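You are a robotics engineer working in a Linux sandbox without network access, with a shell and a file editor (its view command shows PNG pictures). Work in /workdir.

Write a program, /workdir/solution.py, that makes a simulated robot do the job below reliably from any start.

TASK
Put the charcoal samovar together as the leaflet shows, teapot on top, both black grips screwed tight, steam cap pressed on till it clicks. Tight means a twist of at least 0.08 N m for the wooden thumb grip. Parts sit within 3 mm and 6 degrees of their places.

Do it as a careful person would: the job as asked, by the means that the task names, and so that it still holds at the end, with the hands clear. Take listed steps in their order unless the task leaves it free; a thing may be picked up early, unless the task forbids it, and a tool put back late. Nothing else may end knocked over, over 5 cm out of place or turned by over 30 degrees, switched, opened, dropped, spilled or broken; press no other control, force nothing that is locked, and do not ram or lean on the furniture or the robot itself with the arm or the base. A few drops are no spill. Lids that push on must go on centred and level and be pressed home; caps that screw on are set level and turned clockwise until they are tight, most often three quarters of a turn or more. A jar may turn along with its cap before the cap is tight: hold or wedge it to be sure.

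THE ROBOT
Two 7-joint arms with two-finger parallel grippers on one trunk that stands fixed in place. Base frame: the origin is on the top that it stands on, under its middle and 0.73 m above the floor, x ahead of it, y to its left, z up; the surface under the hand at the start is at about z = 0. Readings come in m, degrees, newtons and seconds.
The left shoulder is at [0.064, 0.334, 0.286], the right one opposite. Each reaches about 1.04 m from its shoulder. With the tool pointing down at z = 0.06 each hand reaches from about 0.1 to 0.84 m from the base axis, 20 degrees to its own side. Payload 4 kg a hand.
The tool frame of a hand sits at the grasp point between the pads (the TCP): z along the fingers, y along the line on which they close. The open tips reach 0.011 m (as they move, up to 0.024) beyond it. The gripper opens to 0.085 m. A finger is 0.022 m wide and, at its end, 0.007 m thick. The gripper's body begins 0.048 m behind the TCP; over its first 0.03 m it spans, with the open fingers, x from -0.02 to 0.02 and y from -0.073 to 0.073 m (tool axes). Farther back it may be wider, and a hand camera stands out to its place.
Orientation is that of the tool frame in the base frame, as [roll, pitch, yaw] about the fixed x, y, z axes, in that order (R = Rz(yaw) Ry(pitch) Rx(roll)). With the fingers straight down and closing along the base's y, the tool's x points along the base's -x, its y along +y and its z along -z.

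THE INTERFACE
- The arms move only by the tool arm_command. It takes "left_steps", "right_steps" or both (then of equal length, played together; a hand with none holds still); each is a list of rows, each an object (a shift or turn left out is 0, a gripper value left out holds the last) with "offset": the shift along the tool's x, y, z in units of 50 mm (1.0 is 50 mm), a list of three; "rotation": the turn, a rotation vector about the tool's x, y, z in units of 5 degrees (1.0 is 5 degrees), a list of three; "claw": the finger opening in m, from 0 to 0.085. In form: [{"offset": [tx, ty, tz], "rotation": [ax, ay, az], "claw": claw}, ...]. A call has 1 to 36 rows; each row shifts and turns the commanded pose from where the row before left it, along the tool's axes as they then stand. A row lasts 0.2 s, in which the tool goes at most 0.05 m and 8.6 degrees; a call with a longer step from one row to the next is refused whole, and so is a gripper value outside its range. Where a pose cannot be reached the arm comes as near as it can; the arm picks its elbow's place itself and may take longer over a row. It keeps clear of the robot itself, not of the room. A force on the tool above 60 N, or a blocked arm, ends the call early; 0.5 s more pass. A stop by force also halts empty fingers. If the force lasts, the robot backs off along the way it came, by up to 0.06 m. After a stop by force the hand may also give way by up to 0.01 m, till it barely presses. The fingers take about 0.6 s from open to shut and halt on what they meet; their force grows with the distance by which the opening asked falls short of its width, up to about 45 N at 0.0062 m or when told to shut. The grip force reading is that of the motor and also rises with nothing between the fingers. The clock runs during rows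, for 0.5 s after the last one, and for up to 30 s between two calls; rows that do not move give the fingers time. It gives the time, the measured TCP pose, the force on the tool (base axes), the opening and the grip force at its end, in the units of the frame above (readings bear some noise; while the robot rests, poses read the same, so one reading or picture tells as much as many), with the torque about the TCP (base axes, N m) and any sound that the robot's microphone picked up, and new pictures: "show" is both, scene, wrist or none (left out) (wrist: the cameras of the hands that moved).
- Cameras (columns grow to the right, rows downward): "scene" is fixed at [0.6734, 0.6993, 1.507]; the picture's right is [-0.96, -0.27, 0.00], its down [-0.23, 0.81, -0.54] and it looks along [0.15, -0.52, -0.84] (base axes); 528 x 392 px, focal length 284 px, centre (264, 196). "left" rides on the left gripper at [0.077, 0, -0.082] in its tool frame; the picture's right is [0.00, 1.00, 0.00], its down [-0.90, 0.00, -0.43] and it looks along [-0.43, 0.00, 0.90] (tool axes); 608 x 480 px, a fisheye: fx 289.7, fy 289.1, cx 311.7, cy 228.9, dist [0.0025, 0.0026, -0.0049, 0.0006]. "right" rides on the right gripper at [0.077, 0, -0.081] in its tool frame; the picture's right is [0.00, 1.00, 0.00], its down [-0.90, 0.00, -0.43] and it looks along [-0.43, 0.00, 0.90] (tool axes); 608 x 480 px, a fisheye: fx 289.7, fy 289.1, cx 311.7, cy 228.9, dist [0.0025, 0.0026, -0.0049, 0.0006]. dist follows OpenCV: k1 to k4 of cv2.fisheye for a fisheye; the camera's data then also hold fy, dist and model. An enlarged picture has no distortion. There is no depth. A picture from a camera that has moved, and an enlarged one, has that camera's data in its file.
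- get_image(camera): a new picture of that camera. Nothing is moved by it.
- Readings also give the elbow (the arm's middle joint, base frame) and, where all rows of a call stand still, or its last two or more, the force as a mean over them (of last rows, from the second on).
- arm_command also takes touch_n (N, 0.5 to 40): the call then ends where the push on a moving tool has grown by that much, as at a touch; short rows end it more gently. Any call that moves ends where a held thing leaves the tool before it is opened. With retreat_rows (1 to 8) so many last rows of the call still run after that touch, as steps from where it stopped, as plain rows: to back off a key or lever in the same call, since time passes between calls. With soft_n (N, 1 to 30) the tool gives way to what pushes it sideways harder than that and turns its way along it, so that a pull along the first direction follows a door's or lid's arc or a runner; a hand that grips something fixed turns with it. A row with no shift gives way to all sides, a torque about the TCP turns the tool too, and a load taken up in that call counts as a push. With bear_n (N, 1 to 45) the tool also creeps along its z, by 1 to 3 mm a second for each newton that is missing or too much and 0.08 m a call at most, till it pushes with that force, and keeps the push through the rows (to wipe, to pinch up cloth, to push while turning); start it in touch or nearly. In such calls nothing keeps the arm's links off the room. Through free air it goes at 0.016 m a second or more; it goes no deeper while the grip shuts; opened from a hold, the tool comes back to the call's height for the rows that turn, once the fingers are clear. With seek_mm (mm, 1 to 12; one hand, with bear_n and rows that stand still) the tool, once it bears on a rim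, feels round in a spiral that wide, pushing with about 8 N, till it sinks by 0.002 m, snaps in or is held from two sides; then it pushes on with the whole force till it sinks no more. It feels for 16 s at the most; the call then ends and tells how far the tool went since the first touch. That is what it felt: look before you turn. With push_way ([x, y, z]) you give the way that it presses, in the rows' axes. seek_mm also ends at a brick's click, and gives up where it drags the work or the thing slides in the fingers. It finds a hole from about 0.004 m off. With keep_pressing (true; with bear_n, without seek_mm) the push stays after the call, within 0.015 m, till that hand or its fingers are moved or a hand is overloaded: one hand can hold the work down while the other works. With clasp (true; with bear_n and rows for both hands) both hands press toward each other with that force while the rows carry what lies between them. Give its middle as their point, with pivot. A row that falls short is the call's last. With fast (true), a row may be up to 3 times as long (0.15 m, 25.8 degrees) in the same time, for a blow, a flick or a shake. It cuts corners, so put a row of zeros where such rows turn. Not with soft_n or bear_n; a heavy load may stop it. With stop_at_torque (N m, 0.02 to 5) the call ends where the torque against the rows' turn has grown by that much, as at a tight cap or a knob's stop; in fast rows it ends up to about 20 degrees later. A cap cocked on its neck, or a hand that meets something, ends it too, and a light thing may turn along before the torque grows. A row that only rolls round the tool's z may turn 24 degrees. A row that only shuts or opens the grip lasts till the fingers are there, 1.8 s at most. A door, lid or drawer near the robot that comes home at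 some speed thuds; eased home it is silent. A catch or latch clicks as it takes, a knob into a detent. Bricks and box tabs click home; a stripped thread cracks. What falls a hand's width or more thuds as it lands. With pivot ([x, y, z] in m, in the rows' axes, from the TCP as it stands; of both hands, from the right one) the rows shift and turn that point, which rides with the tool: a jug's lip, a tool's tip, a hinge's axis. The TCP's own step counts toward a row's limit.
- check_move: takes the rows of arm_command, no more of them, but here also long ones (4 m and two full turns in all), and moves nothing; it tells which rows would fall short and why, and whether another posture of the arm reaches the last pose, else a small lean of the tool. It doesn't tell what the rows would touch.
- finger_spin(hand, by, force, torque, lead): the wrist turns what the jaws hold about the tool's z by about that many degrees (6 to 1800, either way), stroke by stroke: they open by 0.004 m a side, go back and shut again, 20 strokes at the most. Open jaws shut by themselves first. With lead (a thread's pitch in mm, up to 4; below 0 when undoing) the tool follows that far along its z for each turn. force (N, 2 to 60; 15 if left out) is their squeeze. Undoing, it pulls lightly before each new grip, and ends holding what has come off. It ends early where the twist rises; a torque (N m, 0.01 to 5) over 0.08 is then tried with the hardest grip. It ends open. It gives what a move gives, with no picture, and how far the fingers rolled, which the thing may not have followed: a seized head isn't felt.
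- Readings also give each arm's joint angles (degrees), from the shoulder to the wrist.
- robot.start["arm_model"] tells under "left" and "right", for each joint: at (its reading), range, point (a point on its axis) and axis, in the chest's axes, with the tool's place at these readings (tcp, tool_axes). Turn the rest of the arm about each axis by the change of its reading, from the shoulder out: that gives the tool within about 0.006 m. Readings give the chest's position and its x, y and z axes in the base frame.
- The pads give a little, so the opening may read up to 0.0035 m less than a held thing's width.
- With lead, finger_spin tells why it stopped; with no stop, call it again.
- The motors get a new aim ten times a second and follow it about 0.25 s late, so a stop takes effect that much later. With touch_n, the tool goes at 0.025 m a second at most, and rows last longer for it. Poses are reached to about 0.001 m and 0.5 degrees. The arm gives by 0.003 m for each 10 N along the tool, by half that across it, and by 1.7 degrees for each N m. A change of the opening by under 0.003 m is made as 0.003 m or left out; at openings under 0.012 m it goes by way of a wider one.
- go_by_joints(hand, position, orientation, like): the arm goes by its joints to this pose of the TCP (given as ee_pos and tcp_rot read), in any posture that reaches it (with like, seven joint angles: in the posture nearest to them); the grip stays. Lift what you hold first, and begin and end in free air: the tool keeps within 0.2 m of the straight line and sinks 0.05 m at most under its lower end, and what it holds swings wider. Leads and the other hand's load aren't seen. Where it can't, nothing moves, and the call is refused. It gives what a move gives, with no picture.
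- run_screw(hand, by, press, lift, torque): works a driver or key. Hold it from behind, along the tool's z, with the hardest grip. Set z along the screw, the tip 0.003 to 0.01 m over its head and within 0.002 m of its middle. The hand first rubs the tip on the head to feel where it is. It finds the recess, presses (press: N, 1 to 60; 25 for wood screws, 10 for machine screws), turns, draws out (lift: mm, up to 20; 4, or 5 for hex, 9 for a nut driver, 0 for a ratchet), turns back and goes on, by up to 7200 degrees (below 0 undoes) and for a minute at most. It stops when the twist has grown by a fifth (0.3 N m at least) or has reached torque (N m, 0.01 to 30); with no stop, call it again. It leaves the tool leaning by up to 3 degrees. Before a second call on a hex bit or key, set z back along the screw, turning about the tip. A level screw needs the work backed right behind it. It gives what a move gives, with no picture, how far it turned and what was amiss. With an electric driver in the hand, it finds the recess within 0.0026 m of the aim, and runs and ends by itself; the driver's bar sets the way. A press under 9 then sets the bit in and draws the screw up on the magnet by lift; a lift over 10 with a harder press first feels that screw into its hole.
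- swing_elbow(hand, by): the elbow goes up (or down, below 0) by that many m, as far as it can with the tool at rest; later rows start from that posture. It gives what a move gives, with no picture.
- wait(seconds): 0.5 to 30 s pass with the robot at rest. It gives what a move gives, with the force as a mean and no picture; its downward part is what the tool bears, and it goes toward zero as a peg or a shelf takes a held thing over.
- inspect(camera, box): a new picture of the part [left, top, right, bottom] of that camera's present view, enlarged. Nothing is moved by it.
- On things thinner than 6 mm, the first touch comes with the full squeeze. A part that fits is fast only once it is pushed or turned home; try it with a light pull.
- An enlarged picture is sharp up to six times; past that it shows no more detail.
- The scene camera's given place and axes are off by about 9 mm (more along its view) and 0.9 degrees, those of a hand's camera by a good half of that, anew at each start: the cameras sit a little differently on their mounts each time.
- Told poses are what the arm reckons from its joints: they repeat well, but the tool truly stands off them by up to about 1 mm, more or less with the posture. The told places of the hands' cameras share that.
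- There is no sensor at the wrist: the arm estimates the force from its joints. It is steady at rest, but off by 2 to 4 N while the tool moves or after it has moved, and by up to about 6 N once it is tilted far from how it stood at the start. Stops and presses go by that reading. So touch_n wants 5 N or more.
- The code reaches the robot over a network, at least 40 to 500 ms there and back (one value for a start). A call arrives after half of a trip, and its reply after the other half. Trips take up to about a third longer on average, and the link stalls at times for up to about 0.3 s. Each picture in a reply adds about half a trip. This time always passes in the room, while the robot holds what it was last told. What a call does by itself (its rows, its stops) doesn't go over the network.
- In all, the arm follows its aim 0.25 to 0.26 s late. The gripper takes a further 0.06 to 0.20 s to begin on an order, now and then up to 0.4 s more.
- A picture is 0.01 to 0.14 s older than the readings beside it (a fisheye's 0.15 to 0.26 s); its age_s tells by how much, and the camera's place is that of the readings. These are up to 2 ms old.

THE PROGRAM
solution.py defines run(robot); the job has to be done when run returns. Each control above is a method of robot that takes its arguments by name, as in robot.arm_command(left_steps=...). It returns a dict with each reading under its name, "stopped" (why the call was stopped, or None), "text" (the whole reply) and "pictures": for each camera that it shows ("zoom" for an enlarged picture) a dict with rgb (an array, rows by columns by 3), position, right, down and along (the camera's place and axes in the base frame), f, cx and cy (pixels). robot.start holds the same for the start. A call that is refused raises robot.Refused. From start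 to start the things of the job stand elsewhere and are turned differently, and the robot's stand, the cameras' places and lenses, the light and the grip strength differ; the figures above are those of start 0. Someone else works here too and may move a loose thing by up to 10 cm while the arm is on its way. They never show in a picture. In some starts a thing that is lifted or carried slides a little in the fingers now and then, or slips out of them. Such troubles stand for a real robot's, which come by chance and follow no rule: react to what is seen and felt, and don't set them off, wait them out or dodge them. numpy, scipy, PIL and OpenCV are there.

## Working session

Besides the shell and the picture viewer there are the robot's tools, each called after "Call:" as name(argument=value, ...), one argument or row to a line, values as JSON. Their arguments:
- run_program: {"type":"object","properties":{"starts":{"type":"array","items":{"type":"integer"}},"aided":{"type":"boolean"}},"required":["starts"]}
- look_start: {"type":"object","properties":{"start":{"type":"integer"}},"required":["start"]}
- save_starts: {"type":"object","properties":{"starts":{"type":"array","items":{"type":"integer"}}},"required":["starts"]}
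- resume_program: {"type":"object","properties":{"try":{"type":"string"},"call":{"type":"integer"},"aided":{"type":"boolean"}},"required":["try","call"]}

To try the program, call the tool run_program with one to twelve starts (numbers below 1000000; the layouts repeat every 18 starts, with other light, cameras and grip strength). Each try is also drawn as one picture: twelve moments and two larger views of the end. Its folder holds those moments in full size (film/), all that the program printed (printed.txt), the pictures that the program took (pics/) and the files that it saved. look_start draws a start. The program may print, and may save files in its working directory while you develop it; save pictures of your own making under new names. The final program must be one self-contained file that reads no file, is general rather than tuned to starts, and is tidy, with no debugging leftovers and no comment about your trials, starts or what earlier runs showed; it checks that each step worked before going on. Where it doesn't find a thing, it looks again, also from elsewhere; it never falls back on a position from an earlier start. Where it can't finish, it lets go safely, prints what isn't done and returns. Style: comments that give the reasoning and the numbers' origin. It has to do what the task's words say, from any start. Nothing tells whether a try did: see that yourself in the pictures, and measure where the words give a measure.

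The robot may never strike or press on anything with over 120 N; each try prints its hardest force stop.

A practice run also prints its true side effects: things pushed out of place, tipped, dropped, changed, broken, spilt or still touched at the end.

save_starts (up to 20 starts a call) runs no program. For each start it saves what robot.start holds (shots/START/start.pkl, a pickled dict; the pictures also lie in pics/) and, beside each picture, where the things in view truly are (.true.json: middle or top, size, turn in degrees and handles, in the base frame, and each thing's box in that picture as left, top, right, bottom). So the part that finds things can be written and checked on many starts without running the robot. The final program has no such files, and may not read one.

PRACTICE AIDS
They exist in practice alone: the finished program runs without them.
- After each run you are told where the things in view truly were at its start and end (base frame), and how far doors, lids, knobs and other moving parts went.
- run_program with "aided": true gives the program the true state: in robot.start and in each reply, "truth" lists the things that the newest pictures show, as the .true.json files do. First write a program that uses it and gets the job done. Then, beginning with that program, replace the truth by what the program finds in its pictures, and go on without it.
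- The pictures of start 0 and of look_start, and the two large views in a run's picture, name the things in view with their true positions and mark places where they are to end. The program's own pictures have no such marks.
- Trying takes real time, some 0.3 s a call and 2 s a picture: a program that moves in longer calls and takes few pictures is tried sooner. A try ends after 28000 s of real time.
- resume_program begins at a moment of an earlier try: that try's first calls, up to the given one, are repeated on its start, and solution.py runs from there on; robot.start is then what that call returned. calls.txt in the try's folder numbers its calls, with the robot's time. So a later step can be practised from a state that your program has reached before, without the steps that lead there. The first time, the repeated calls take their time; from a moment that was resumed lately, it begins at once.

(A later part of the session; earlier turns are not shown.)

```bash
cd /workdir; cat dev/src/90_job.py; cat dev/hooks.py dev/lim.py
```

```text
# ---------------------------------------------------------------- the job

STROKE = 150 * DEG  # half a turn less 30 degrees always fits into the wrist's range one way round or the other
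GRIP_WIDTH = 23 * MM


class Job(Handler):
    def __init__(self, robot):
        super().__init__(robot)
        self.strokes = dict.fromkeys(self.grips, 0)  # how many each grip has been given since it was set on its stud
        self.cap_clicked = False

    def misfit(self, part, pose):
        """How far a pose is off the part's seat: sideways and upward (m), and its tilt or wrong turn (radians)."""
        seat = nearest(part.seats(), pose)
        error = inverse(seat) @ pose
        angle = angle_between(error[:3, 2], Z) if part.round else np.linalg.norm(rotation_vector(error))
        return apart(pose[:3, 3], seat[:3, 3]), error[2, 3], angle

    def verify(self, arm, part):
        """Measures a part that has been let go on its seat, from two sides. It counts as mounted if it sits well."""
        part.mounted, radius = False, part.shape.radius + 15 * MM
        views = [arm.look(part.middle, radius)]
        for _ in range(3):
            self.vantage(part.middle, 0.15 + radius, radius, [arm], views)
            views.append(arm.look(part.middle, radius))
            pose = part.pose if part.round else self.spun(part, views[-2:], part.pose, 30)
            match = self.refit(part, views[-2:], pose, spread(3, 3, 3, 0 if part.round else 3), 8 * MM)
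            if match.share > THERE:
                break
        else:
            part.forget()
            raise Trouble("it is not seen on its seat")
        part.pose = match.pose
        aside, up, angle = self.misfit(part, match.pose)
        # The task allows 3 mm and 6 degrees. Two thirds of that are aimed at, to leave room for the measurement's error.
        slack = 2 / 3 if part.placings < 3 else 1
        # A part that has yet to be screwed or pressed home may stand high and lean.
        off = max(aside, -up, up - part.proud) / (3 * MM), angle / ((14 if part.proud else 6) * DEG)
        if max(off) > slack:
            raise Trouble(f"it sits {aside / MM:.1f} mm aside, {up / MM:.1f} mm high and {angle / DEG:.0f} degrees askew")
        part.pose, part.mounted = upright(match.pose, part.due()[2, 3]), True

    def bring(self, part):
        """Takes a part to its seat, or to a place on the board from where it can be taken better."""
        if part.pose is None:
            self.find([part], part.last_seen)
        if part.pose is None:
            raise Stuck(f"the {part.name} is not found")
        arm, target = self.take(part)
        if not target.is_seat:
            self.set_down(arm, target)
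            return
        self.check_seat(arm)
        arm.clicked = False
        self.put(arm, self.seat_target(part))
        if part is self.cap:
            # Pushed this far it stands firm. It would slide between the pads at 15 N, before it clicks.
            arm.command([{}] * 5, bear_n=11)
            self.cap_clicked = arm.clicked
        self.let_go(arm)
        self.strokes[part], part.placings, part.pose = 0, part.placings + 1, raised(part.pose, -part.drop)
        self.verify(arm, part)

    def doubt(self, arm, part):
        """The fingers did not meet a part where it should sit, so it is looked at again."""
        self.let_go(arm)
        self.verify(arm, part)
        raise Trouble("the fingers missed it")

    def stand_over(self, point, yaws, sweep=0.0):
        """Brings an upright hand over point, in that one of its yaws(arm) from which it can best roll by sweep."""
        choices = [(arm.strain(tool_pose(point, yaw - np.linspace(0, sweep, 12))).mean()
                    + 2 * apart(arm.pose[:3, 3], point), arm, tool_pose(point, yaw))
                   for arm in self.arms for yaw in yaws(arm)]
        for cost, arm, tool in sorted(choices, key=lambda choice: choice[0]):
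            if np.isfinite(cost) and self.reach(arm, raised(tool, 45 * MM), [tool]):
                return arm, tool
        raise Trouble("neither hand can stand upright over it")

    def straddle(self, grip, sweep):
        """Lowers open fingers round a thumb grip, to close along the cover's rim and on the grip's due place.

        Each pinch then also turns the cover back to the body's heading.
        """
        axis, due = self.body.pose[:3, 3], grip.due()[:3, 3]
        radial = heading(due - axis)
        point = due + (apart(grip.pose[:3, 3], axis) - apart(due, axis)) * level(radial)
        point += (11 * MM + tip_reach(GRIP_WIDTH)) * Z  # the tips reach down to where the grip's head begins
        arm, tool = self.stand_over(point, lambda arm: (radial, radial + np.pi), sweep)
        arm.fingers(GRIP_WIDTH + 14 * MM + 2 * apart(grip.pose[:3, 3], due))
        if arm.sink(tool, 30 * MM, 0, 5 * MM, TOUCH + 3):
            raise Trouble("the fingers met something on the way down")
        return arm, tool

    def screw(self, grip):
        """Turns a thumb grip clockwise until it has twice withstood 0.13 N m, which is well over the 0.08 asked for."""
        arm, tool = self.straddle(grip, STROKE)
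        # The thread takes three turns. The first two and a half are run in quickly, with a light pinch.
        while self.strokes[grip] < 6:
            arm.fingers(GRIP_WIDTH - 3 * MM)
            if arm.opening < GRIP_WIDTH - 2.5 * MM:
                self.doubt(arm, grip)
            arm.roll(STROKE)
            self.strokes[grip] += 1
            arm.fingers(GRIP_WIDTH + 8 * MM)
            arm.roll(-STROKE)
            arm.slide(tool)
        stops = 0
        for _ in range(24):
            # Short calls from the same pose keep the hand from wandering off with the cover once the grip is tight.
            tight = arm.note(self.robot.finger_spin(hand=arm.side, by=60, force=20, torque=0.13, lead=0.7))
            stops = stops + 1 if tight else 0
            arm.slide(tool)
            if stops == 2:
                break
        else:
            raise Trouble("it does not get tight")
        self.let_go(arm)
        self.measure_again(self.cover)
        # Off the wrist's axis, the twist that was felt may have been that of pushing the samovar about.
        if apart(grip.pose[:3, 3], tool[:3, 3]) > 4 * MM:
            raise Trouble("the samovar has shifted under the hand")

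    def press(self, cap):
        """Presses the steam cap with the shut finger tips, 5 N harder each time, until it clicks."""
        point = carry(cap.pose, (cap.shape.high[2] + tip_reach(0)) * Z)
        # The arm yields away from its shoulder as it presses, so the tips' long side is laid that way.
        arm, tool = self.stand_over(point, lambda arm: [heading(point - arm.shoulder)])
        arm.fingers(0)
        arm.clicked = False
        if not arm.sink(tool, 30 * MM, -4 * MM, 1.5 * MM, TOUCH):
            self.doubt(arm, cap)
        for force in range(10, 50, 5):
            if not arm.clicked:
                arm.command([{}] * 5, bear_n=force)
        self.cap_clicked = arm.clicked
        arm.slide(raised(tool, 45 * MM))
        arm.fingers(OPEN)
        if not self.cap_clicked:
            cap.mounted = False
            raise Trouble("it does not click")

    def measure_again(self, part):
        """Measures the body, and then the place and turn of a part on it."""
        wide = self.keep_track_of_body()[1]
        radius = part.shape.radius + 15 * MM
        view = self.vantage(part.middle, 0.13 + radius, radius).look(part.middle, radius)
        if not self.check_standing(part, [wide, view], 5 * MM, 40):
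            raise Trouble(f"the {part.name} is not seen on its seat")

    def true_up(self, part, limit):
        """Measures the turn of a part on its seat, and turns it back by a light pinch if that is over limit."""
        for _ in range(4):
            self.measure_again(part)
            error = heading((inverse(part.pose) @ nearest(part.seats(), part.pose))[:3, 0])
            if abs(error) < limit:
                return
            plan = self.plan_for(part, self.seat_target(part))
            tool = part.pose @ plan.grasp if plan else None
            if plan and self.reach(plan.arm, raised(tool, HOVER), [tool]):
                self.pinch(part, plan, plan.width - 3 * MM)
                plan.arm.slide(part.pose @ turn(Z * error) @ plan.grasp)
                self.let_go(plan.arm)
        print(f"The {part.name} may be turned by {error / DEG:.0f} degrees.")

    def advance(self, part):
        """Does the next thing that the part needs."""
        if not part.mounted:
            self.bring(part)
            return
        if part in self.grips:
            self.screw(part)
        if part is self.cap:
            if not self.cap_clicked:
                self.press(part)
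            # Screwing may have turned the cover. At 55 mm from its axis, each degree puts the grips 1 mm off.
            self.true_up(self.cover, 1.2 * DEG)
        if part is self.parts[-1]:
            # The key rolls in its socket when the body is jolted, and the teapot may have been brushed.
            for other in (self.pot, self.key):
                self.true_up(other, 3 * DEG)
        part.done = True

    def persist(self, name, step, finished):
        """Repeats a step until it is finished. After a trouble the hands are freed and the body is looked at."""
        troubled = False
        for _ in range(14):
            try:
                if troubled:
                    for arm in self.arms:
                        self.free_hand(arm)
                    if self.leaflet.pose is not None:
                        self.keep_track_of_body()
                troubled = False
                step()
                if finished():
                    return
            except (Trouble, self.robot.Refused) as trouble:
                print(f"{name}: {trouble}")
                troubled = True
        raise Stuck(f"{name}: given up")

    def assemble(self):
        self.step_back()
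        self.persist("first look", self.get_bearings, lambda: True)
        self.persist("search", lambda: self.find([*self.parts, self.peg]), lambda: True)
        for part in self.parts:
            self.persist(part.name, lambda: self.advance(part), lambda: part.done)


def run(robot):
    job = Job(robot)
    try:
        job.assemble()
    except (Stuck, Trouble, robot.Refused) as trouble:
        print(trouble)
    for arm in job.arms:
        try:
            job.free_hand(arm)
            job.go_home(arm)
        except (Trouble, robot.Refused) as trouble:
            print(trouble)
    missing = [part.name for part in job.parts if not part.done]
    print("Not done: " + ", ".join(missing) if missing else "The samovar is put together.")


# ======== development hooks
import pickle, time, traceback
np.set_printoptions(precision=2, suppress=True, linewidth=200)
_LOG=open('log.txt','w'); _print=print
def print(*a): _print(*a,file=_LOG,flush=True)
_N=[0]; _T0=time.process_time()
def draw(view,shape,pose,im=None,sp=6):
    im=view.rgb.copy() if im is None else im
    p,px,ac,l,o=view.outline(shape,inverse(view.camera)@pose,sp)
    if len(p):
        s,off=view.crossings(px,ac,3); g=(s*np.exp(-.5*off**2)).max(1)
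        for q,k in zip(px,g): cv2.circle(im,(int(q[0]*8),int(q[1]*8)),8,(0,255,0) if k>.4 else (255,0,255),-1,cv2.LINE_AA,3)
    return im
def keep(name,view,shape=None,pose=None,**extra):
    _N[0]+=1; n='%03d_%s'%(_N[0],name.replace(' ','_'))
    im=view.rgb if shape is None else draw(view,shape,pose)
    cv2.imwrite(n+'.jpg',im[...,::-1],[cv2.IMWRITE_JPEG_QUALITY,88])
    pickle.dump(dict(png=cv2.imencode('.png',view.rgb)[1],free=cv2.imencode('.png',view.free)[1],told=view.told,camera=view.camera,f=view.f,centre=view.centre,pose=pose,dist=view.dist,scale=view.scale,**extra),open(n+'.pkl','wb'))
    return n
def delta(a,b,shape=None):
    d=inverse(a)@b
    if shape is not None: m=shift(shape.middle[2]*Z); d=inverse(m)@d@m
    return '%s %s'%(np.round(d[:3,3]*1e3,1),np.round(rotation_vector(d)/DEG,1))
def T_(J): return 't%.0f'%_START[1].last['time']
def tr(J,thing,pose):
    T=_START[1].last.get('truth')
    c=[t for t in T or () if t['name']==thing.name or 'grip' in t['name'] and 'grip' in thing.name or t['name']=='charcoal samovar' and thing.name=='samovar body']
    if not c: return ''
    m=carry(pose,min(thing.members,key=lambda t:t.name!=thing.name).shape.middle); t=min(c,key=lambda t:np.linalg.norm(m-t['centre']))
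    if thing.name=='samovar body': return ' TRUE %s %.0f'%(np.round((pose-truth_pose(t,thing))[:2,3]*1e3,1),wrap(heading(pose[:3,0])-t['yaw']*DEG)/DEG)
    return ' TRUE %s tilt %.0f/%d'%(np.round((m-t['centre'])*1e3),angle_between(pose[:3,2],Z)/DEG,t['tilt'])+('' if thing.round else ' dyaw %.0f'%(wrap(heading(pose[:3,0])-t['yaw']*DEG)/DEG))
def ctx(J): return dict(things=[(t.name,t.pose) for t in (*J.things(),J.board) if t.pose is not None],held=[(a.load.name,a.pose@a.held) for a in J.arms if a.load],truth=_START[1].last.get('truth'))
def wrapm(cls,name):
    old=getattr(cls,name)
    def deco(f):
        setattr(cls,name,lambda *a,**k:f(old,*a,**k))
    return deco
@wrapm(Eyes,'refit')
def _(old,self,thing,views,pose,allowed,reach=0.0,pivot=None):
    m=old(self,thing,views,pose,allowed,reach,pivot)
    ns=[keep(('held_' if pivot is not None else '')+thing.name,v,thing.shape,m.pose,prior=pose,pivot=pivot,allowed=allowed,share=m.share,**ctx(self)) for v in views]
    d=delta(pose,m.pose,thing.shape) if pivot is None else delta(pivot,m.pose@inverse(pose)@pivot)
    print('  %s sh %.2f len %.0f d %s%s'%(ns[0],m.share,m.length,d,tr(self,thing,m.pose)))
    return m
@wrapm(Eyes,'check_load')
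def _(old,self,arm):
    h=arm.held; old(self,arm)
    if not alike(h,arm.held,2*MM,3*DEG): print('  LOAD MOVED',delta(h,arm.held),tr(self,arm.load,arm.pose@arm.held))
@wrapm(Arm,'look')
def _(old,self,point,radius):
    v=old(self,point,radius); _START[2]=v; return v
@wrapm(Arm,'glance')
def _(old,self):
    v=old(self); keep('glance_'+self.side,v); return v
@wrapm(Finder,'recognise')
def _(old,self,thing,view,point):
    m=old(self,thing,view,point); view.__dict__.setdefault('rec',[]).append((m.merit,thing,m)); return m
@wrapm(Finder,'identify')
def _(old,self,arm,point):
    c=ctx(self); r=old(self,arm,point); v=_START[2]; rec=sorted(v.rec,key=lambda r:-r[0]); _,th,m=rec[0]
    n=keep('spot',v,th.shape,m.pose,point=point,**c)
    print('  %s %s %s %s%s'%(T_(self),n,'FOUND' if r else 'none %s'%point,' | '.join('%s %.2f %.0f'%(t.name[-10:],m.share,k) for k,t,m in rec[:2] if k>0),tr(self,th,m.pose) if r else ''))
    return r
@wrapm(Finder,'examine')
def _(old,self,arm,part):
    p=part.pose; c=ctx(self)
    try: old(self,arm,part)
    finally:
        v=_START[2]; m=v.rec[0][2]; n=keep('examine_'+part.name,v,part.shape,p if part.pose is None else part.pose,prior=p,**c)
        print('  %s anew %.2f %.0f'%(n,m.share,m.merit),'GONE' if part.pose is None else 'd '+delta(p,part.pose,part.shape)+tr(self,part,part.pose))
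@wrapm(Arm,'note')
def _(old,self,reply):
    extra=[k+': '+str(v) for k,v in reply.items() if k in('heard','fingers rolled')]
    r=reply['stopped']
    if (r and 'changed by' not in r) or extra: print('    t',reply['time'],self.side,'STOP',(r or '')[:90],extra,'F',reply[self.side+'_ft_force'],'op',reply[self.side+'_opening'])
    return old(self,reply)
@wrapm(Arm,'sink')
def _(old,self,tool,high,low,pace,force):
    r=old(self,tool,high,low,pace,force); print('  sink',r,np.round((self.pose-tool)[:3,3]*1e3,1),'F',self.reply[self.side+'_ft_force'],'op %.1f'%(self.opening*1e3)); return r
@wrapm(Planner,'plan')
def _(old,self,part):
    p=old(self,part); T=part.pose@p.grasp
    print('%s cpu %.0f PLAN %s %s cost %.2f w %.0f lean %.0f tip %s %s'%(T_(self),time.process_time()-_T0,part.name,p.arm.side,p.cost,p.width*1e3,lean_of(T)/DEG,np.round(carry(p.grasp,[0,0,tip_reach(p.width)])*1e3),'seat' if p.target.is_seat else 'REST'))
    return p
@wrapm(Scene,'reach')
def _(old,self,arm,goal,onward=()):
    r=old(self,arm,goal,onward)
    if not r: print('  NO REACH',arm.side,goal[:3,3],np.round(arm.posture(goal),2))
    return r
@wrapm(Arm,'unwind')
def _(old,self): print('  unwind',self.side); old(self)
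@wrapm(Job,'misfit')
def _(old,self,part,pose):
    r=old(self,part,pose); print('  MISFIT %s aside %.1f up %.1f ang %.1f due %.1f'%(part.name,r[0]*1e3,r[1]*1e3,r[2]/DEG,apart(pose[:3,3],part.due()[:3,3])*1e3)); return r
@wrapm(Job,'advance')
def _(old,self,part):
    save_state(self,part.name); print(T_(self),'call',_CALLS[0],'ADVANCE',part.name); old(self,part)
@wrapm(Job,'get_bearings')
def _(old,self):
    if not restore(self): old(self); save_state(self,'bearings'); print(T_(self),'bearings, fix',[delta(np.eye(4),a.fix) for a in self.arms],[delta(truth_pose(t,None),th.pose) for th in (self.board,self.leaflet) for t in _START[0].get('truth',()) if t['name']=='samovar '+th.name])
def save_state(J,tag):
    st=dict(fix=[a.fix for a in J.arms],things={t.name:{k:getattr(t,k,None) for k in('pose','mounted','done','last_seen')} for t in (J.body,*J.parts,J.board,J.peg,J.leaflet)},calls=_CALLS[0],start={k:v for k,v in _START[0].items() if k!='pictures'},lens={a.side:{**a.lens,'rgb':a.lens['rgb'].shape} for a in J.arms})
    pickle.dump(st,open('state_%03d_%s.pkl'%(_CALLS[0],tag.replace(' ','_')),'wb'))
_CALLS=[0]; _START=[None]*3
class Counted:
    def __init__(s,robot):
        s.r=robot; s.start=robot.start; s.Refused=robot.Refused
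        if 'STATE' in globals():
            s.start={**STATE['start'],**robot.start,'pictures':{k:{**v,'rgb':np.zeros(v['rgb'],np.uint8)} for k,v in STATE['lens'].items()}}; _CALLS[0]=STATE['calls']
        _START[0]=s.last=s.start; _START[1]=s
    def __getattr__(s,n):
        f=getattr(s.r,n)
        def g(**k):
            _CALLS[0]+=1; r=f(**k)
            if 'time' in r: s.last=r
            return r
        return g
@wrapm(Scene,'step_back')
def _(old,self):
    if 'STATE' not in globals(): old(self)
@wrapm(Job,'persist')
def _(old,self,name,step,finished):
    if not(name in [p.name for p in self.parts] and finished()): old(self,name,step,finished)
def restore(J):
    if 'STATE' not in globals(): return False
    for a,f in zip(J.arms,STATE['fix']): a.fix=f; a.note(_START[0])
    for t in (J.body,*J.parts,J.board,J.peg,J.leaflet): t.__dict__.update(STATE['things'][t.name])
    for g in J.grips: J.strokes[g]=0
    return True
_run=run
def run(robot):
    try: _run(Counted(robot))
    except Exception: print(traceback.format_exc()[-2500:])
    finally: print('END',T_(0),'cpu %.0f'%(time.process_time()-_T0)); _print([l[:150] for l in open('log.txt').read().splitlines()[-2:]])
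# ---- watchdog
class Enough(BaseException): pass
LIMITS=dict(time=1700,troubles=6,until=None,advances=99)
_old_print=print
def print(*a):
    _old_print(*a)
    if isinstance(a[0],str) and any(a[0].startswith(p.name+': ') for p in samovar_names):
        LIMITS['troubles']-=1
        if LIMITS['troubles']<0: raise Enough
samovar_names=samovar_set()[1]
@wrapm(Arm,'note')
def _(old,self,reply):
    if reply['time']>LIMITS['time']: raise Enough
    return old(self,reply)
@wrapm(Job,'advance')
def _(old,self,part):
    LIMITS['advances']-=1
    if part.name==LIMITS['until'] or LIMITS['advances']<0: save_state(self,part.name); raise Enough
    old(self,part)
_run2=run
def run(robot):
    try: _run2(robot)
    except Enough: pass
@wrapm(Finder,'find')
def _(old,self,wanted,around=None):
    if 'STATE' not in globals() or len(wanted)==1: old(self,wanted,around)
LIMITS.update(troubles=7,time=1700)
```

```bash
cd /workdir; sh dev/lg.sh 031; ls runs/031_start8 | head -20
```

```text
== /workdir/runs/031_start3/log.txt
t94 bearings, fix ['[-4.4  1.1  2.1] [ 0.1 -0.1 -0.5]', '[-3.5  4.5  1.2] [-0.1 -0.1 -0.2]'] ['[1.2 0.2 0. ] [ 0.   0.  -0.3]', '[ 1.2 -0.1  0. ] [0.  0.  0.6]']
  t99 018_spot FOUND tap key 0.67 603 | steam cap 0.49 90 TRUE [-1.  1. -0.] tilt 100/101 dyaw 180
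  t99 019_spot FOUND af infuser 0.50 276 | steam cap 0.88 250 TRUE [ 121. -531.  -13.] tilt 115/0
t199 tap key right cost 8.51 w 18 lean 40 tip [-0. -0. 15.] REST
  052_examine_tap_key anew 0.70 807 d [-0.  -0.3 -0.9] [ 0.6  0.1 -0.7] TRUE [-2.  0. -0.] tilt 101/101 dyaw 180
  055_examine_tap_key anew 0.71 791 d [-16.9   6.5 -21.2] [89.7 42.4 19.6] TRUE [-0.  1. -0.] tilt 99/98 dyaw 180
t251 tap key right cost 8.46 w 18 lean 29 tip [ 0. -1. 15.] REST
  056_examine_tap_key anew 0.68 750 d [ 0.9  0.3 -0.8] [-0.2  0.3  0.5] TRUE [-1. -0.  0.] tilt 98/98 dyaw 180
  059_examine_tap_key anew 0.74 891 d [ -5.   12.4 -21.4] [ 92.4 -46.8 -39.7] TRUE [ 0.  0. -0.] tilt 100/100 dyaw -0
t303 tap key right cost 9.84 w 35 lean 40 tip [ 0.  2. 29.] REST
  060_examine_tap_key anew 0.73 934 d [-0.5 -0.1 -0.6] [-0.3  0.1  0.6] TRUE [-0.  1. -0.] tilt 100/101 dyaw -0
  LOAD MOVED [ 0.1 -2.2  0.7] [-3.6 -0.1  0.1]  TRUE [ 1. -0.  1.] tilt 4/4 dyaw 0
t341 tap key right cost 1.94 w 4 lean 0 tip [-0.  0. 51.] seat
  NO REACH right [0.1  0.19 0.15] [0.55 1.49 1.02 0.09]
t355 tap key right cost 5.08 w 35 lean 0 tip [ 0.  0. 33.] seat
  NO REACH right [ 0.44 -0.04  0.21] [0.54 0.66 1.14 0.16]
    key aside 0.9 up 0.5 ang 0.4 due 0.9
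t410 ring cover right cost 1.37 w 50 lean 0 tip [ 0.  0. 14.] seat
    cover aside 0.5 up -0.2 ang 0.2 due 0.5
t454 left thumb grip right cost 1.66 w 23 lean 10 tip [ 1.  1. 12.] seat
    grip aside 0.3 up 2.4 ang 1.1 due 0.8
    t 596.5 right STOP twist ['fingers rolled: 42.0'] F [0.4, 0.5, 1.1] op 0.0332
    t 610.2 right STOP twist ['fingers rolled: 2.0'] F [0.1, 0.6, 0.7] op 0.0332
t623 right thumb grip right cost 2.20 w 23 lean 20 tip [ 2.  0. 13.] seat
  094_examine_right_thumb_grip anew 0.80 833 d [-0.2  0.3  0. ] [ 0. -0. -0.] TRUE [ 395.  -99. -171.] tilt 0/0
  sink True [-0.4 -1.5  2.2] F [0.5, 0.8, 0.1] op 22.4
    grip aside 1.0 up 2.2 ang 0.7 due 0.4
    t 767.0 right STOP twist ['fingers rolled: 42.0'] F [-1.2, -0.3, 2.7] op 0.0343
    t 780.5 right STOP twist ['fingers rolled: 2.0'] F [0.4, 0.9, 2.1] op 0.0343
t794 steam cap right cost 3.70 w 16 lean 19 tip [4. 4. 9.] seat
  106_examine_steam_cap anew 0.67 701 d [ 1.8 -2.2 -1. ] [165.7  -4.4  15.9] TRUE [-0.  0.  0.] tilt 151/151
t799 steam cap right cost 3.23 w 16 lean 11 tip [ 3. -3.  3.] REST
  107_examine_steam_cap anew 0.70 755 d [-0.1 -0.3 -0.1] [0.1 0.6 0. ] TRUE [-0.  0.  0.] tilt 152/151
  110_examine_steam_cap anew 0.73 770 d [ 0.1 -2.2 -4.1] [-13.2  -8.4  -0.1] TRUE [-1.  0.  0.] tilt 91/90
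t830 steam cap right cost 3.75 w 16 lean 41 tip [-1.  1.  4.] REST
  111_examine_steam_cap anew 0.84 706 d [ 0.4  0.6 -0.2] [-1.4 -1.   0. ] TRUE [-0.  0.  0.] tilt 89/90
t866 steam cap right cost 1.81 w 16 lean 0 tip [-0.  0.  3.] seat
    cap aside 0.5 up 1.2 ang 0.2 due 3.3
    t 927.3 right STOP  ['heard: snap'] F [-4.2, -2.4, 23.5] op 0.0
t961 chimney damper right cost 1.86 w 14 lean 10 tip [ 6.  2. 15.] seat
  138_chimney_damper sh 0.43 len 1654 d [0.  0.9 0.2] [ 0.3  0.3 -0. ] TRUE [-0.  0. -0.] tilt 0/0
    damper aside 0.7 up 0.0 ang 0.3 due 0.7
t1000 teapot crown right cost 1.22 w 58 lean 10 tip [ 0.  1. 34.] seat
    crown aside 0.6 up 0.1 ang 0.4 due 0.6
t1040 brewing teapot right cost 1.63 w 10 lean 0 tip [-60.   0.  19.] seat
    teapot aside 0.5 up 0.4 ang 0.6 due 0.1
t1085 leaf infuser left cost 4.15 w 51 lean 0 tip [-0.  0. 32.] seat
    infuser aside 0.1 up 0.4 ang 0.2 due 0.3
t1132 teapot cover left cost 1.39 w 14 lean 0 tip [-0. -0. 18.] seat
    t 1155.4 left STOP stopped in row 16 (left hand): the held thing left the tool; the commanded pose is now the ['heard: thud'] F [1.6, 2.7, -0.3] op 0.0
teapot cover: the left arm was stopped (stopped in row 16 (left hand): the held thing left the tool; the commanded pose is now the measured one)
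t1169 teapot cover left cost 1.58 w 14 lean 0 tip [ 0.  0. 18.] seat
  sink True [-0.2 -0.9 25.8] F [-1.5, 0.7, 0.9] op 27.5
teapot cover: the fingers met something on the way down
t1194 teapot cover right cost 1.65 w 14 lean 0 tip [-0.  0. 18.] seat
  sink True [ 0.9  0.3 26.2] F [0.4, 0.3, 0.4] op 27.5
teapot cover: the fingers met something on the way down
t1220 teapot cover right cost 1.83 w 14 lean 10 tip [-0.  0. 19.] seat
    cover aside 0.5 up -0.0 ang 0.0 due 0.5
The samovar is put together.
END t1290 cpu 192
empty spots 14
== /workdir/runs/031_start8/log.txt
t89 bearings, fix ['[-2.2  2.8  5.7] [-0.4 -0.2 -0.3]', '[-0.7 -2.7 11.5] [-0.3 -0.3 -0.6]'] ['[1.2 0.6 0. ] [0.  0.  0.4]', '[ 0.3 -0.2  0. ] [0.  0.  0.1]']
  t94 022_spot FOUND tap key 0.69 592 | apot crown 0.44 160 TRUE [-1. -0. -0.] tilt 100/101 dyaw 1
t208 tap key right cost 4.41 w 18 lean 18 tip [ 1.  2. 16.] REST
  047_examine_tap_key anew 0.77 1129 d [ 0.1 -0.   0.2] [ 0.   0.1 -0.2] TRUE [-1. -0. -0.] tilt 100/101 dyaw 0
    t 234.0 right STOP stopped in row 6 (right hand): the held thing left the tool; the commanded pose is now the [] F [1.7, -0.6, 0.5] op 0.0
tap key: the right arm was stopped (stopped in row 6 (right hand): the held thing left the tool; the commanded pose is now the measured one)
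  t247 051_spot FOUND tap key 0.76 607 TRUE [-1. -0. -0.] tilt 100/101 dyaw -0
t247 tap key right cost 4.31 w 18 lean 17 tip [ 1.  2. 16.] REST
  052_examine_tap_key anew 0.77 1136 d [ 0.   0.1 -0.1] [-0.6  0.1 -1.3] TRUE [-1. -0. -0.] tilt 101/101 dyaw 0
  055_examine_tap_key anew 0.72 1020 d [-1.8  0.5 -0.4] [ -0.5   2.1 -14.7] TRUE [-1. -0. -0.] tilt 101/101 dyaw -0
t283 tap key right cost 7.91 w 18 lean 41 tip [ 0.  0. 15.] REST
  056_examine_tap_key anew 0.76 932 d [ 0.1  0.2 -0.9] [-0.1 -0.1  0.1] TRUE [ 0.  0. -0.] tilt 101/101 dyaw 0
  059_examine_tap_key anew 0.70 763 d [ -1.1  11.9 -21.1] [-100.1    2.8   -2.2] TRUE [-1.  0. -0.] tilt 100/101 dyaw -0
t319 tap key right cost 4.42 w 18 lean 18 tip [ 1.  2. 16.] REST
  060_examine_tap_key anew 0.96 128 d [-0.1  0.  -0.7] [ 0.9 -0.4 -1.2] TRUE [-0. -0. -0.] tilt 99/101 dyaw 1
  061_held_tap_key sh 0.00 len 0 d [ 0. -0.  0.] [-0.  0. -0.] TRUE [-1.  1.  1.] tilt 99/103 dyaw 0
tap key: it is not seen in the fingers
    t 340.1 right STOP stopped in row 4 (right hand): the held thing left the tool; the commanded pose is now the [] F [2.7, -0.3, -0.1] op 0.0
tap key: the right arm was stopped (stopped in row 4 (right hand): the held thing left the tool; the commanded pose is now the measured one)
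  t362 064_spot FOUND tap key 0.73 585 TRUE [-1. -1. -0.] tilt 100/101 dyaw 0
t362 tap key right cost 5.09 w 35 lean 1 tip [ 0.  3. 39.] REST
  065_examine_tap_key anew 0.74 992 d [ 0.2 -0.1  0.4] [0.1 0.  0.8] TRUE [-1. -0. -0.] tilt 100/101 dyaw -0
  068_examine_tap_key anew 0.76 1049 d [-0.8  0.6  1.4] [-0.2  0.4  0.7] TRUE [-0.  0. -0.] tilt 100/101 dyaw 0
t402 tap key right cost 10.22 w 18 lean 30 tip [ 0.  2. 15.] REST
  069_examine_tap_key anew 0.73 842 d [-0.1  0.1 -0.4] [-0.4 -0.  -0.2] TRUE [-0. -0. -0.] tilt 101/101 dyaw 0
    t 428.6 right STOP stopped in row 19 (right hand): the arm was blocked (forearm on something outside); the co [] F [1.6, -2.5, 0.7] op 0.018
tap key: the right arm was stopped (stopped in row 19 (right hand): the arm was blocked (forearm on something outside); the commanded pose is now the measured one)
    t 437.1 right STOP stopped in row 19 (right hand): the arm was blocked (forearm on something outside); the co [] F [-0.1, -1.7, 0.6] op 0.018
tap key: the right arm was stopped (stopped in row 19 (right hand): the arm was blocked (forearm on something outside); the commanded pose is now the measured one)
    t 445.8 right STOP stopped in row 20 (right hand): the arm was blocked (forearm on something outside); the co [] F [0.6, -2.9, 0.2] op 0.018
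tap key: the right arm was stopped (stopped in row 20 (right hand): the arm was blocked (forearm on something outside); the commanded pose is now the measured one)
    t 455.0 right STOP stopped in row 23 (right hand): the arm was blocked (forearm on something outside); the co [] F [0.9, -2.8, 0.3] op 0.018
tap key: the right arm was stopped (stopped in row 23 (right hand): the arm was blocked (forearm on something outside); the commanded pose is now the measured one)
    t 464.3 right STOP stopped in row 23 (right hand): the arm was blocked (forearm on something outside); the co [] F [2.0, -4.1, 0.1] op 0.018
tap key: the right arm was stopped (stopped in row 23 (right hand): the arm was blocked (forearm on something outside); the commanded pose is now the measured one)
END t464 cpu 100
empty spots 6
001_glance_left.jpg
001_glance_left.pkl
002_glance_right.jpg
002_glance_right.pkl
003_samovar_body.jpg
003_samovar_body.pkl
004_samovar_body.jpg
004_samovar_body.pkl
005_samovar_body.jpg
005_samovar_body.pkl
006_samovar_body.jpg
006_samovar_body.pkl
007_glance_left.jpg
007_glance_left.pkl
008_samovar_body.jpg
008_samovar_body.pkl
009_samovar_body.jpg
009_samovar_body.pkl
010_samovar_body.jpg
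010_samovar_body.pkl
```

```bash
cd /workdir; ls runs/031_start3 | grep -v pkl | tr '\n' ' ' | cut -c1-4000; echo; ls runs/031_start3/film; grep -n "019_spot\|02[0-9]_spot\|03[0-9]_spot\|04[0-9]_spot\|05[0-9]_" runs/031_start3/log.txt | cut -c1-200
```

```text
001_glance_left.jpg 002_glance_right.jpg 003_glance_right.jpg 004_samovar_body.jpg 005_samovar_body.jpg 006_samovar_body.jpg 007_samovar_body.jpg 008_glance_left.jpg 009_samovar_body.jpg 010_samovar_body.jpg 011_samovar_body.jpg 012_samovar_body.jpg 013_glance_right.jpg 014_glance_right.jpg 015_glance_right.jpg 016_glance_right.jpg 017_spot.jpg 018_spot.jpg 019_spot.jpg 020_glance_right.jpg 021_spot.jpg 022_spot.jpg 023_glance_left.jpg 024_spot.jpg 025_spot.jpg 026_spot.jpg 027_glance_left.jpg 028_spot.jpg 029_spot.jpg 030_glance_left.jpg 031_spot.jpg 032_glance_left.jpg 033_glance_left.jpg 034_spot.jpg 035_glance_right.jpg 036_spot.jpg 037_glance_right.jpg 038_glance_right.jpg 039_glance_left.jpg 040_spot.jpg 041_spot.jpg 042_spot.jpg 043_spot.jpg 044_spot.jpg 045_spot.jpg 046_spot.jpg 047_spot.jpg 048_spot.jpg 049_spot.jpg 050_spot.jpg 051_spot.jpg 052_examine_tap_key.jpg 053_held_tap_key.jpg 054_held_tap_key.jpg 055_examine_tap_key.jpg 056_examine_tap_key.jpg 057_held_tap_key.jpg 058_held_tap_key.jpg 059_examine_tap_key.jpg 060_examine_tap_key.jpg 061_held_tap_key.jpg 062_held_tap_key.jpg 063_examine_tap_key.jpg 064_examine_tap_key.jpg 065_held_tap_key.jpg 066_glance_right.jpg 067_samovar_body.jpg 068_samovar_body.jpg 069_samovar_body.jpg 070_held_tap_key.jpg 071_tap_key.jpg 072_tap_key.jpg 073_examine_ring_cover.jpg 074_held_ring_cover.jpg 075_glance_right.jpg 076_samovar_body.jpg 077_glance_right.jpg 078_samovar_body.jpg 079_samovar_body.jpg 080_held_ring_cover.jpg 081_ring_cover.jpg 082_ring_cover.jpg 083_examine_left_thumb_grip.jpg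 084_held_left_thumb_grip.jpg 085_samovar_body.jpg 086_ring_cover.jpg 087_ring_cover.jpg 088_held_left_thumb_grip.jpg 089_left_thumb_grip.jpg 090_left_thumb_grip.jpg 091_samovar_body.jpg 092_ring_cover.jpg 093_ring_cover.jpg 094_examine_right_thumb_grip.jpg 095_held_right_thumb_grip.jpg 096_glance_right.jpg 097_samovar_body.jpg 098_ring_cover.jpg 099_ring_cover.jpg 100_held_right_thumb_grip.jpg 101_right_thumb_grip.jpg 102_right_thumb_grip.jpg 103_samovar_body.jpg 104_ring_cover.jpg 105_ring_cover.jpg 106_examine_steam_cap.jpg 107_examine_steam_cap.jpg 108_held_steam_cap.jpg 109_held_steam_cap.jpg 110_examine_steam_cap.jpg 111_examine_steam_cap.jpg 112_held_steam_cap.jpg 113_held_steam_cap.jpg 114_examine_steam_cap.jpg 115_examine_steam_cap.jpg 116_held_steam_cap.jpg 117_glance_right.jpg 118_samovar_body.jpg 119_ring_cover.jpg 120_ring_cover.jpg 121_held_steam_cap.jpg 122_steam_cap.jpg 123_steam_cap.jpg 124_samovar_body.jpg 125_ring_cover.jpg 126_ring_cover.jpg 127_glance_right.jpg 128_samovar_body.jpg 129_ring_cover.jpg 130_ring_cover.jpg 131_examine_chimney_damper.jpg 132_held_chimney_damper.jpg 133_glance_right.jpg 134_samovar_body.jpg 135_samovar_body.jpg 136_samovar_body.jpg 137_held_chimney_damper.jpg 138_chimney_damper.jpg 139_chimney_damper.jpg 140_examine_teapot_crown.jpg 141_held_teapot_crown.jpg 142_samovar_body.jpg 143_samovar_body.jpg 144_samovar_body.jpg 145_held_teapot_crown.jpg 146_teapot_crown.jpg 147_teapot_crown.jpg 148_examine_brewing_teapot.jpg 149_glance_right.jpg 150_held_brewing_teapot.jpg 151_glance_right.jpg 152_samovar_body.jpg 153_teapot_crown.jpg 154_teapot_crown.jpg 155_glance_right.jpg 156_held_brewing_teapot.jpg 157_brewing_teapot.jpg 158_brewing_teapot.jpg 159_examine_leaf_infuser.jpg 160_held_leaf_infuser.jpg 161_samovar_body.jpg 162_brewing_teapot.jpg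 163_brewing_teapot.jpg 164_held_leaf_infuser.jpg 165_leaf_infuser.jpg 166_leaf_infuser.jpg 167_examine_teapot_cover.jpg 168_held_teapot_cover.jpg 169_samovar_body.jpg 170_glance_left.jpg 171_spot.jpg 172_examine_teapot_cover.jpg 173_samovar_body.jpg 174_examine_teapot_cover.jpg 175_samovar_body.jpg 176_examine_teapot_cover.jpg 177_held_teapot_cover.jpg 178_samovar_body.jpg 179_leaf_infuser.jpg 180_leaf_infuser.jpg 181_held_teapot_cover.jpg 182_teapot_cover.jpg 183_teapot_cover.jpg 184_samovar_body.jpg 185_brewing_teapot.jpg 186_brewing_teapot.jpg 187_samovar_body.jpg 188_tap_key.jpg 189_tap_key.jpg calls.txt fil

00_0s.png
01_44s.png
02_81s.png
03_141s.png
04_202s.png
05_292s.png
06_416s.png
07_572s.png
08_767s.png
09_947s.png
10_1108s.png
11_1290s.png
14:  t99 019_spot FOUND af infuser 0.50 276 | steam cap 0.88 250 TRUE [ 121. -531.  -13.] tilt 115/0
15:  t99 021_spot FOUND thumb grip 0.79 383 | thumb grip 0.79 383 TRUE [-1.  1. -0.] tilt 0/0
16:  t99 022_spot none [ 0.84 -0.21  0.02] thumb grip 0.55 87 | peg 0.55 61
17:  t132 024_spot FOUND ing teapot 0.68 1027 TRUE [-1. -0. -0.] tilt 0/0 dyaw 0
18:  t132 025_spot none [0.5  0.11 0.02] apot cover 0.44 100 | af infuser 0.35 20
19:  t132 026_spot FOUND apot cover 0.79 436 | ney damper 0.36 18 TRUE [-0.  0. -0.] tilt 0/0
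20:  t144 028_spot FOUND ney damper 0.84 599 | apot crown 0.45 175 TRUE [-0.  1. -0.] tilt 0/0
21:  t144 029_spot FOUND peg 0.69 390 | thumb grip 0.51 130
22:  t155 031_spot FOUND apot crown 0.85 2065 | af infuser 0.54 538 TRUE [0. 0. 0.] tilt 0/0
23:  t167 034_spot none [ 0.08 -0.03  0.02] af infuser 0.41 99
24:  t180 036_spot FOUND thumb grip 0.78 449 | af infuser 0.37 67 TRUE [-1.  1. -0.] tilt 0/0
25:  t199 040_spot none [0.5  0.26 0.02] 
26:  t199 041_spot none [0.31 0.44 0.02] 
27:  t199 042_spot none [0.33 0.43 0.02] 
28:  t199 043_spot none [0.38 0.38 0.02] af infuser 0.50 307
29:  t199 044_spot none [0.49 0.27 0.02] 
30:  t199 045_spot none [0.53 0.26 0.02] 
31:  t199 046_spot none [0.58 0.17 0.02] af infuser 0.39 84
32:  t199 047_spot none [0.52 0.22 0.02] 
33:  t199 048_spot none [0.56 0.23 0.02] 
34:  t199 049_spot none [0.35 0.42 0.02] af infuser 0.45 219
35:  t199 050_spot none [0.37 0.42 0.02] af infuser 0.43 182
36:  t199 051_spot FOUND af infuser 0.63 773 TRUE [ 1.  0. -0.] tilt 0/0
39:  052_examine_tap_key anew 0.70 807 d [-0.  -0.3 -0.9] [ 0.6  0.1 -0.7] TRUE [-2.  0. -0.] tilt 101/101 dyaw 180
41:  053_held_tap_key sh 0.74 len 1120 d [0.2 0.5 0.1] [-0.2  0.4  0.5] TRUE [-1. -0.  0.] tilt 101/101 dyaw -180
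42:  054_held_tap_key sh 0.73 len 1085 d [ 0. -0. -0.] [-0.   0.1  0. ] TRUE [ 0.  1. -1.] tilt 0/0 dyaw -180
44:  055_examine_tap_key anew 0.71 791 d [-16.9   6.5 -21.2] [89.7 42.4 19.6] TRUE [-0.  1. -0.] tilt 99/98 dyaw 180
47:  056_examine_tap_key anew 0.68 750 d [ 0.9  0.3 -0.8] [-0.2  0.3  0.5] TRUE [-1. -0.  0.] tilt 98/98 dyaw 180
49:  057_held_tap_key sh 0.67 len 1066 d [-0.6  0.8  0.8] [ 0.2 -0.2 -0.3] TRUE [-0. -1. -0.] tilt 99/98 dyaw -180
50:  058_held_tap_key sh 0.68 len 1082 d [-0.1  0.1  0.1] [ 0.  -0.1 -0.1] TRUE [ 1.  0. -0.] tilt 0/0 dyaw -180
52:  059_examine_tap_key anew 0.74 891 d [ -5.   12.4 -21.4] [ 92.4 -46.8 -39.7] TRUE [ 0.  0. -0.] tilt 100/100 dyaw -0
```

```bash
cd /workdir; tail -45 runs/031_start3/log.txt | cut -c1-220; cat dev/sheet.py; cat dev/st.py
```

```text
  162_brewing_teapot sh 0.72 len 4732 d [ 0.2 -0.   0. ] [0. 0. 0.] TRUE [-1.  0. -0.] tilt 0/0 dyaw 0
  164_held_leaf_infuser sh 0.84 len 1822 d [ 0.1  0.  -0.5] [0. 0. 0.] TRUE [-0.  0.  1.] tilt 0/0
  sink False [ 0.6 -0.3  0.1] F [-1.2, 0.4, 0.7] op 49.1
  165_leaf_infuser sh 0.77 len 3414 d [-0.4  0.4  0.3] [0.  0.2 0. ] TRUE [-0.  0. -0.] tilt 0/0
  MISFIT leaf infuser aside 0.1 up 0.4 ang 0.2 due 0.3
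t1132 call 566 ADVANCE leaf infuser
t1132 call 566 ADVANCE teapot cover
t1132 cpu 159 PLAN teapot cover left cost 1.39 w 14 lean 0 tip [-0. -0. 18.] seat
  167_examine_teapot_cover anew 0.86 1289 d [0.3 0.1 0. ] [-0.  0.  0.] TRUE [ 0.  0. -0.] tilt 0/0
  sink False [ 0.7  0.  -0. ] F [-1.9, 0.0, -0.7] op 28.4
  168_held_teapot_cover sh 0.82 len 1242 d [-0.   0.3 -0.5] [-0.6  0.  -0. ] TRUE [-0.  0. -0.] tilt 0/0
    t 1155.4 left STOP stopped in row 16 (left hand): the held thing left the tool; the commanded pose is now the ['heard: thud'] F [1.6, 2.7, -0.3] op 0.0
teapot cover: the left arm was stopped (stopped in row 16 (left hand): the held thing left the tool; the commanded pose is now the measured one)
  169_samovar_body sh 0.70 len 1665 d [ 0.1 -0.1  0. ] [ 0.  0. -0.] TRUE [-0.7 -1.1] -0
t1166 call 583 ADVANCE teapot cover
  t1169 171_spot FOUND apot cover 0.86 935 TRUE [-0. -0. -0.] tilt 0/0
t1169 cpu 167 PLAN teapot cover left cost 1.58 w 14 lean 0 tip [ 0.  0. 18.] seat
  172_examine_teapot_cover anew 0.95 1494 d [ 0.8 -0.2  0. ] [ 0. -0.  0.] TRUE [ 0. -0. -0.] tilt 0/0
  sink True [-0.2 -0.9 25.8] F [-1.5, 0.7, 0.9] op 27.5
teapot cover: the fingers met something on the way down
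  173_samovar_body sh 0.76 len 1805 d [-0.6  0.2  0. ] [0. 0. 0.] TRUE [-0.4 -1.6] -0
t1194 call 598 ADVANCE teapot cover
t1194 cpu 171 PLAN teapot cover right cost 1.65 w 14 lean 0 tip [-0.  0. 18.] seat
  174_examine_teapot_cover anew 0.92 1433 d [-0.6  0.5  0. ] [ 0. -0.  0.] TRUE [-0.  0. -0.] tilt 0/0
  sink True [ 0.9  0.3 26.2] F [0.4, 0.3, 0.4] op 27.5
teapot cover: the fingers met something on the way down
  175_samovar_body sh 0.61 len 1324 d [ 1.5 -0.1 -0. ] [ 0.   0.  -0.2] TRUE [-1.4 -0.5] -0
t1220 call 611 ADVANCE teapot cover
t1220 cpu 175 PLAN teapot cover right cost 1.83 w 14 lean 10 tip [-0.  0. 19.] seat
  176_examine_teapot_cover anew 0.90 1388 d [-0.1  0.2  0. ] [ 0. -0.  0.] TRUE [-0.  0. -0.] tilt 0/0
  sink False [ 0.1 -0.   0.3] F [0.0, 0.1, 1.6] op 27.5
  177_held_teapot_cover sh 0.82 len 1185 d [ 0.5 -0.3  0.2] [ 0.   0.1 -0. ] TRUE [-1.  1. -1.] tilt 0/0
  178_samovar_body sh 0.63 len 1632 d [0.2 0.  0. ] [ 0.   0.  -0.2] TRUE [-1.6 -0.4] -1
  179_leaf_infuser sh 0.82 len 3123 d [-0.   0.2  0. ] [0. 0. 0.] TRUE [-0.  0. -0.] tilt 0/0
  181_held_teapot_cover sh 0.79 len 1157 d [ 0.   0.  -0.1] [-0. -0.  0.] TRUE [-0.  1.  0.] tilt 0/0
  sink False [ 0.1 -0.8 -0.4] F [-0.9, -0.4, 5.3] op 13.9
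  182_teapot_cover sh 0.81 len 2794 d [-0.5  0.8  0.4] [ 0.1  0.  -0. ] TRUE [-1.  1. -1.] tilt 0/0
  MISFIT teapot cover aside 0.5 up -0.0 ang 0.0 due 0.5
t1262 call 634 ADVANCE teapot cover
  184_samovar_body sh 0.59 len 1194 d [-0.6 -0.2  0. ] [0.  0.  0.2] TRUE [-1.  -0.6] -0
  185_brewing_teapot sh 0.72 len 2586 d [ 0.2 -0.1 -0. ] [0. 0. 0.] TRUE [-0.  1. -0.] tilt 0/0 dyaw 0
  187_samovar_body sh 0.64 len 1225 d [-0.1  0.2 -0. ] [0.  0.  0.2] TRUE [-1.1 -0.8] -0
  188_tap_key sh 0.51 len 686 d [-0.8 -0.   0. ] [ 0.   0.  -0.1] TRUE [-1.  1. -0.] tilt 0/0 dyaw -0
The samovar is put together.
END t1290 cpu 192
from PIL import Image, ImageDraw
import sys
def sheet(files,out,cols=3,scale=1.0,labels=None):
    ims=[Image.open(f).convert('RGB') if isinstance(f,str) else Image.fromarray(f) for f in files]
    w=int(max(i.width for i in ims)*scale);h=int(max(i.height for i in ims)*scale)
    rows=(len(ims)+cols-1)//cols
    S=Image.new('RGB',(w*cols,h*rows))
    for k,i in enumerate(ims):
        i=i.resize((int(i.width*scale),int(i.height*scale)),Image.LANCZOS)
        lab=labels[k] if labels else (files[k][-28:] if isinstance(files[k],str) else str(k))
        ImageDraw.Draw(i).text((3,3),lab,fill=(0,255,0))
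        S.paste(i,((k%cols)*w,(k//cols)*h))
    S.save(out)
if __name__=='__main__':
    sheet(sys.argv[4:],sys.argv[1],int(sys.argv[2]),float(sys.argv[3]))
exec(open('/workdir/dev/dv.py').read())
class R: pass
def load_state(f):
    st=pickle.load(open(f,'rb')); r=R()
    r.start={**st['start'],'pictures':{k:{**v,'rgb':np.zeros(v['rgb'],np.uint8)} for k,v in st['lens'].items()}}
    J=Job(r)
    for a,x in zip(J.arms,st['fix']): a.fix=x; a.pose=a.home
    for t in (J.body,*J.parts,J.board,J.peg,J.leaflet): t.__dict__.update(st['things'][t.name])
    return J
```

```bash
cd /workdir; python dev/sheet.py viz/a.png 3 0.7 runs/031_start3/17[0-6]*.jpg runs/031_start3/film/1[01]*.png; grep -n "" runs/031_start3/calls.txt | sed -n 575,620p | cut -c1-200; cat runs/031_start3/*.txt | grep -i "true\|teapot cover" | tail -3 | cut -c1-300; ls runs/031_start3/*.txt runs/031_start3/*.json
```

```text
575:575 1151.8 s check_move
576:576 1155.4 s arm_command
577:577 1157.3 s arm_command
578:578 1158.5 s arm_command
579:579 1160.9 s arm_command
580:580 1162.4 s arm_command
581:581 1163.1 s check_move
582:582 1165.8 s arm_command
583:583 1166.0 s inspect
584:584 1167.1 s check_move
585:585 1169.4 s arm_command
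586:586 1169.7 s get_image
587:587 1170.3 s inspect
588:588 1173.0 s check_move
589:589 1177.6 s arm_command
590:590 1177.8 s inspect
591:591 1180.4 s arm_command
592:592 1183.3 s arm_command
593:593 1184.8 s arm_command
594:594 1187.2 s arm_command
595:595 1188.7 s arm_command
596:596 1190.6 s check_move
597:597 1194.2 s arm_command
598:598 1194.4 s inspect
599:599 1195.7 s check_move
600:600 1200.2 s arm_command
601:601 1200.5 s check_move
602:602 1204.1 s arm_command
603:603 1204.3 s inspect
604:604 1206.7 s arm_command
605:605 1209.7 s arm_command
606:606 1210.8 s arm_command
607:607 1213.3 s arm_command
608:608 1214.7 s arm_command
609:609 1216.6 s check_move
610:610 1220.3 s arm_command
611:611 1220.6 s inspect
612:612 1224.2 s check_move
613:613 1227.9 s arm_command
614:614 1228.1 s inspect
615:615 1230.7 s arm_command
616:616 1234.6 s arm_command
617:617 1236.0 s arm_command
618:618 1238.6 s arm_command
619:619 1238.9 s inspect
620:620 1242.5 s check_move
  185_brewing_teapot sh 0.72 len 2586 d [ 0.2 -0.1 -0. ] [0. 0. 0.] TRUE [-0.  1. -0.] tilt 0/0 dyaw 0
  187_samovar_body sh 0.64 len 1225 d [-0.1  0.2 -0. ] [0.  0.  0.2] TRUE [-1.1 -0.8] -0
  188_tap_key sh 0.51 len 686 d [-0.8 -0.   0. ] [ 0.   0.  -0.1] TRUE [-1.  1. -0.] tilt 0/0 dyaw -0
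runs/031_start3/calls.txt
runs/031_start3/log.txt
runs/031_start3/printed.txtls: cannot access 'runs/031_start3/*.json': No such file or directory
```

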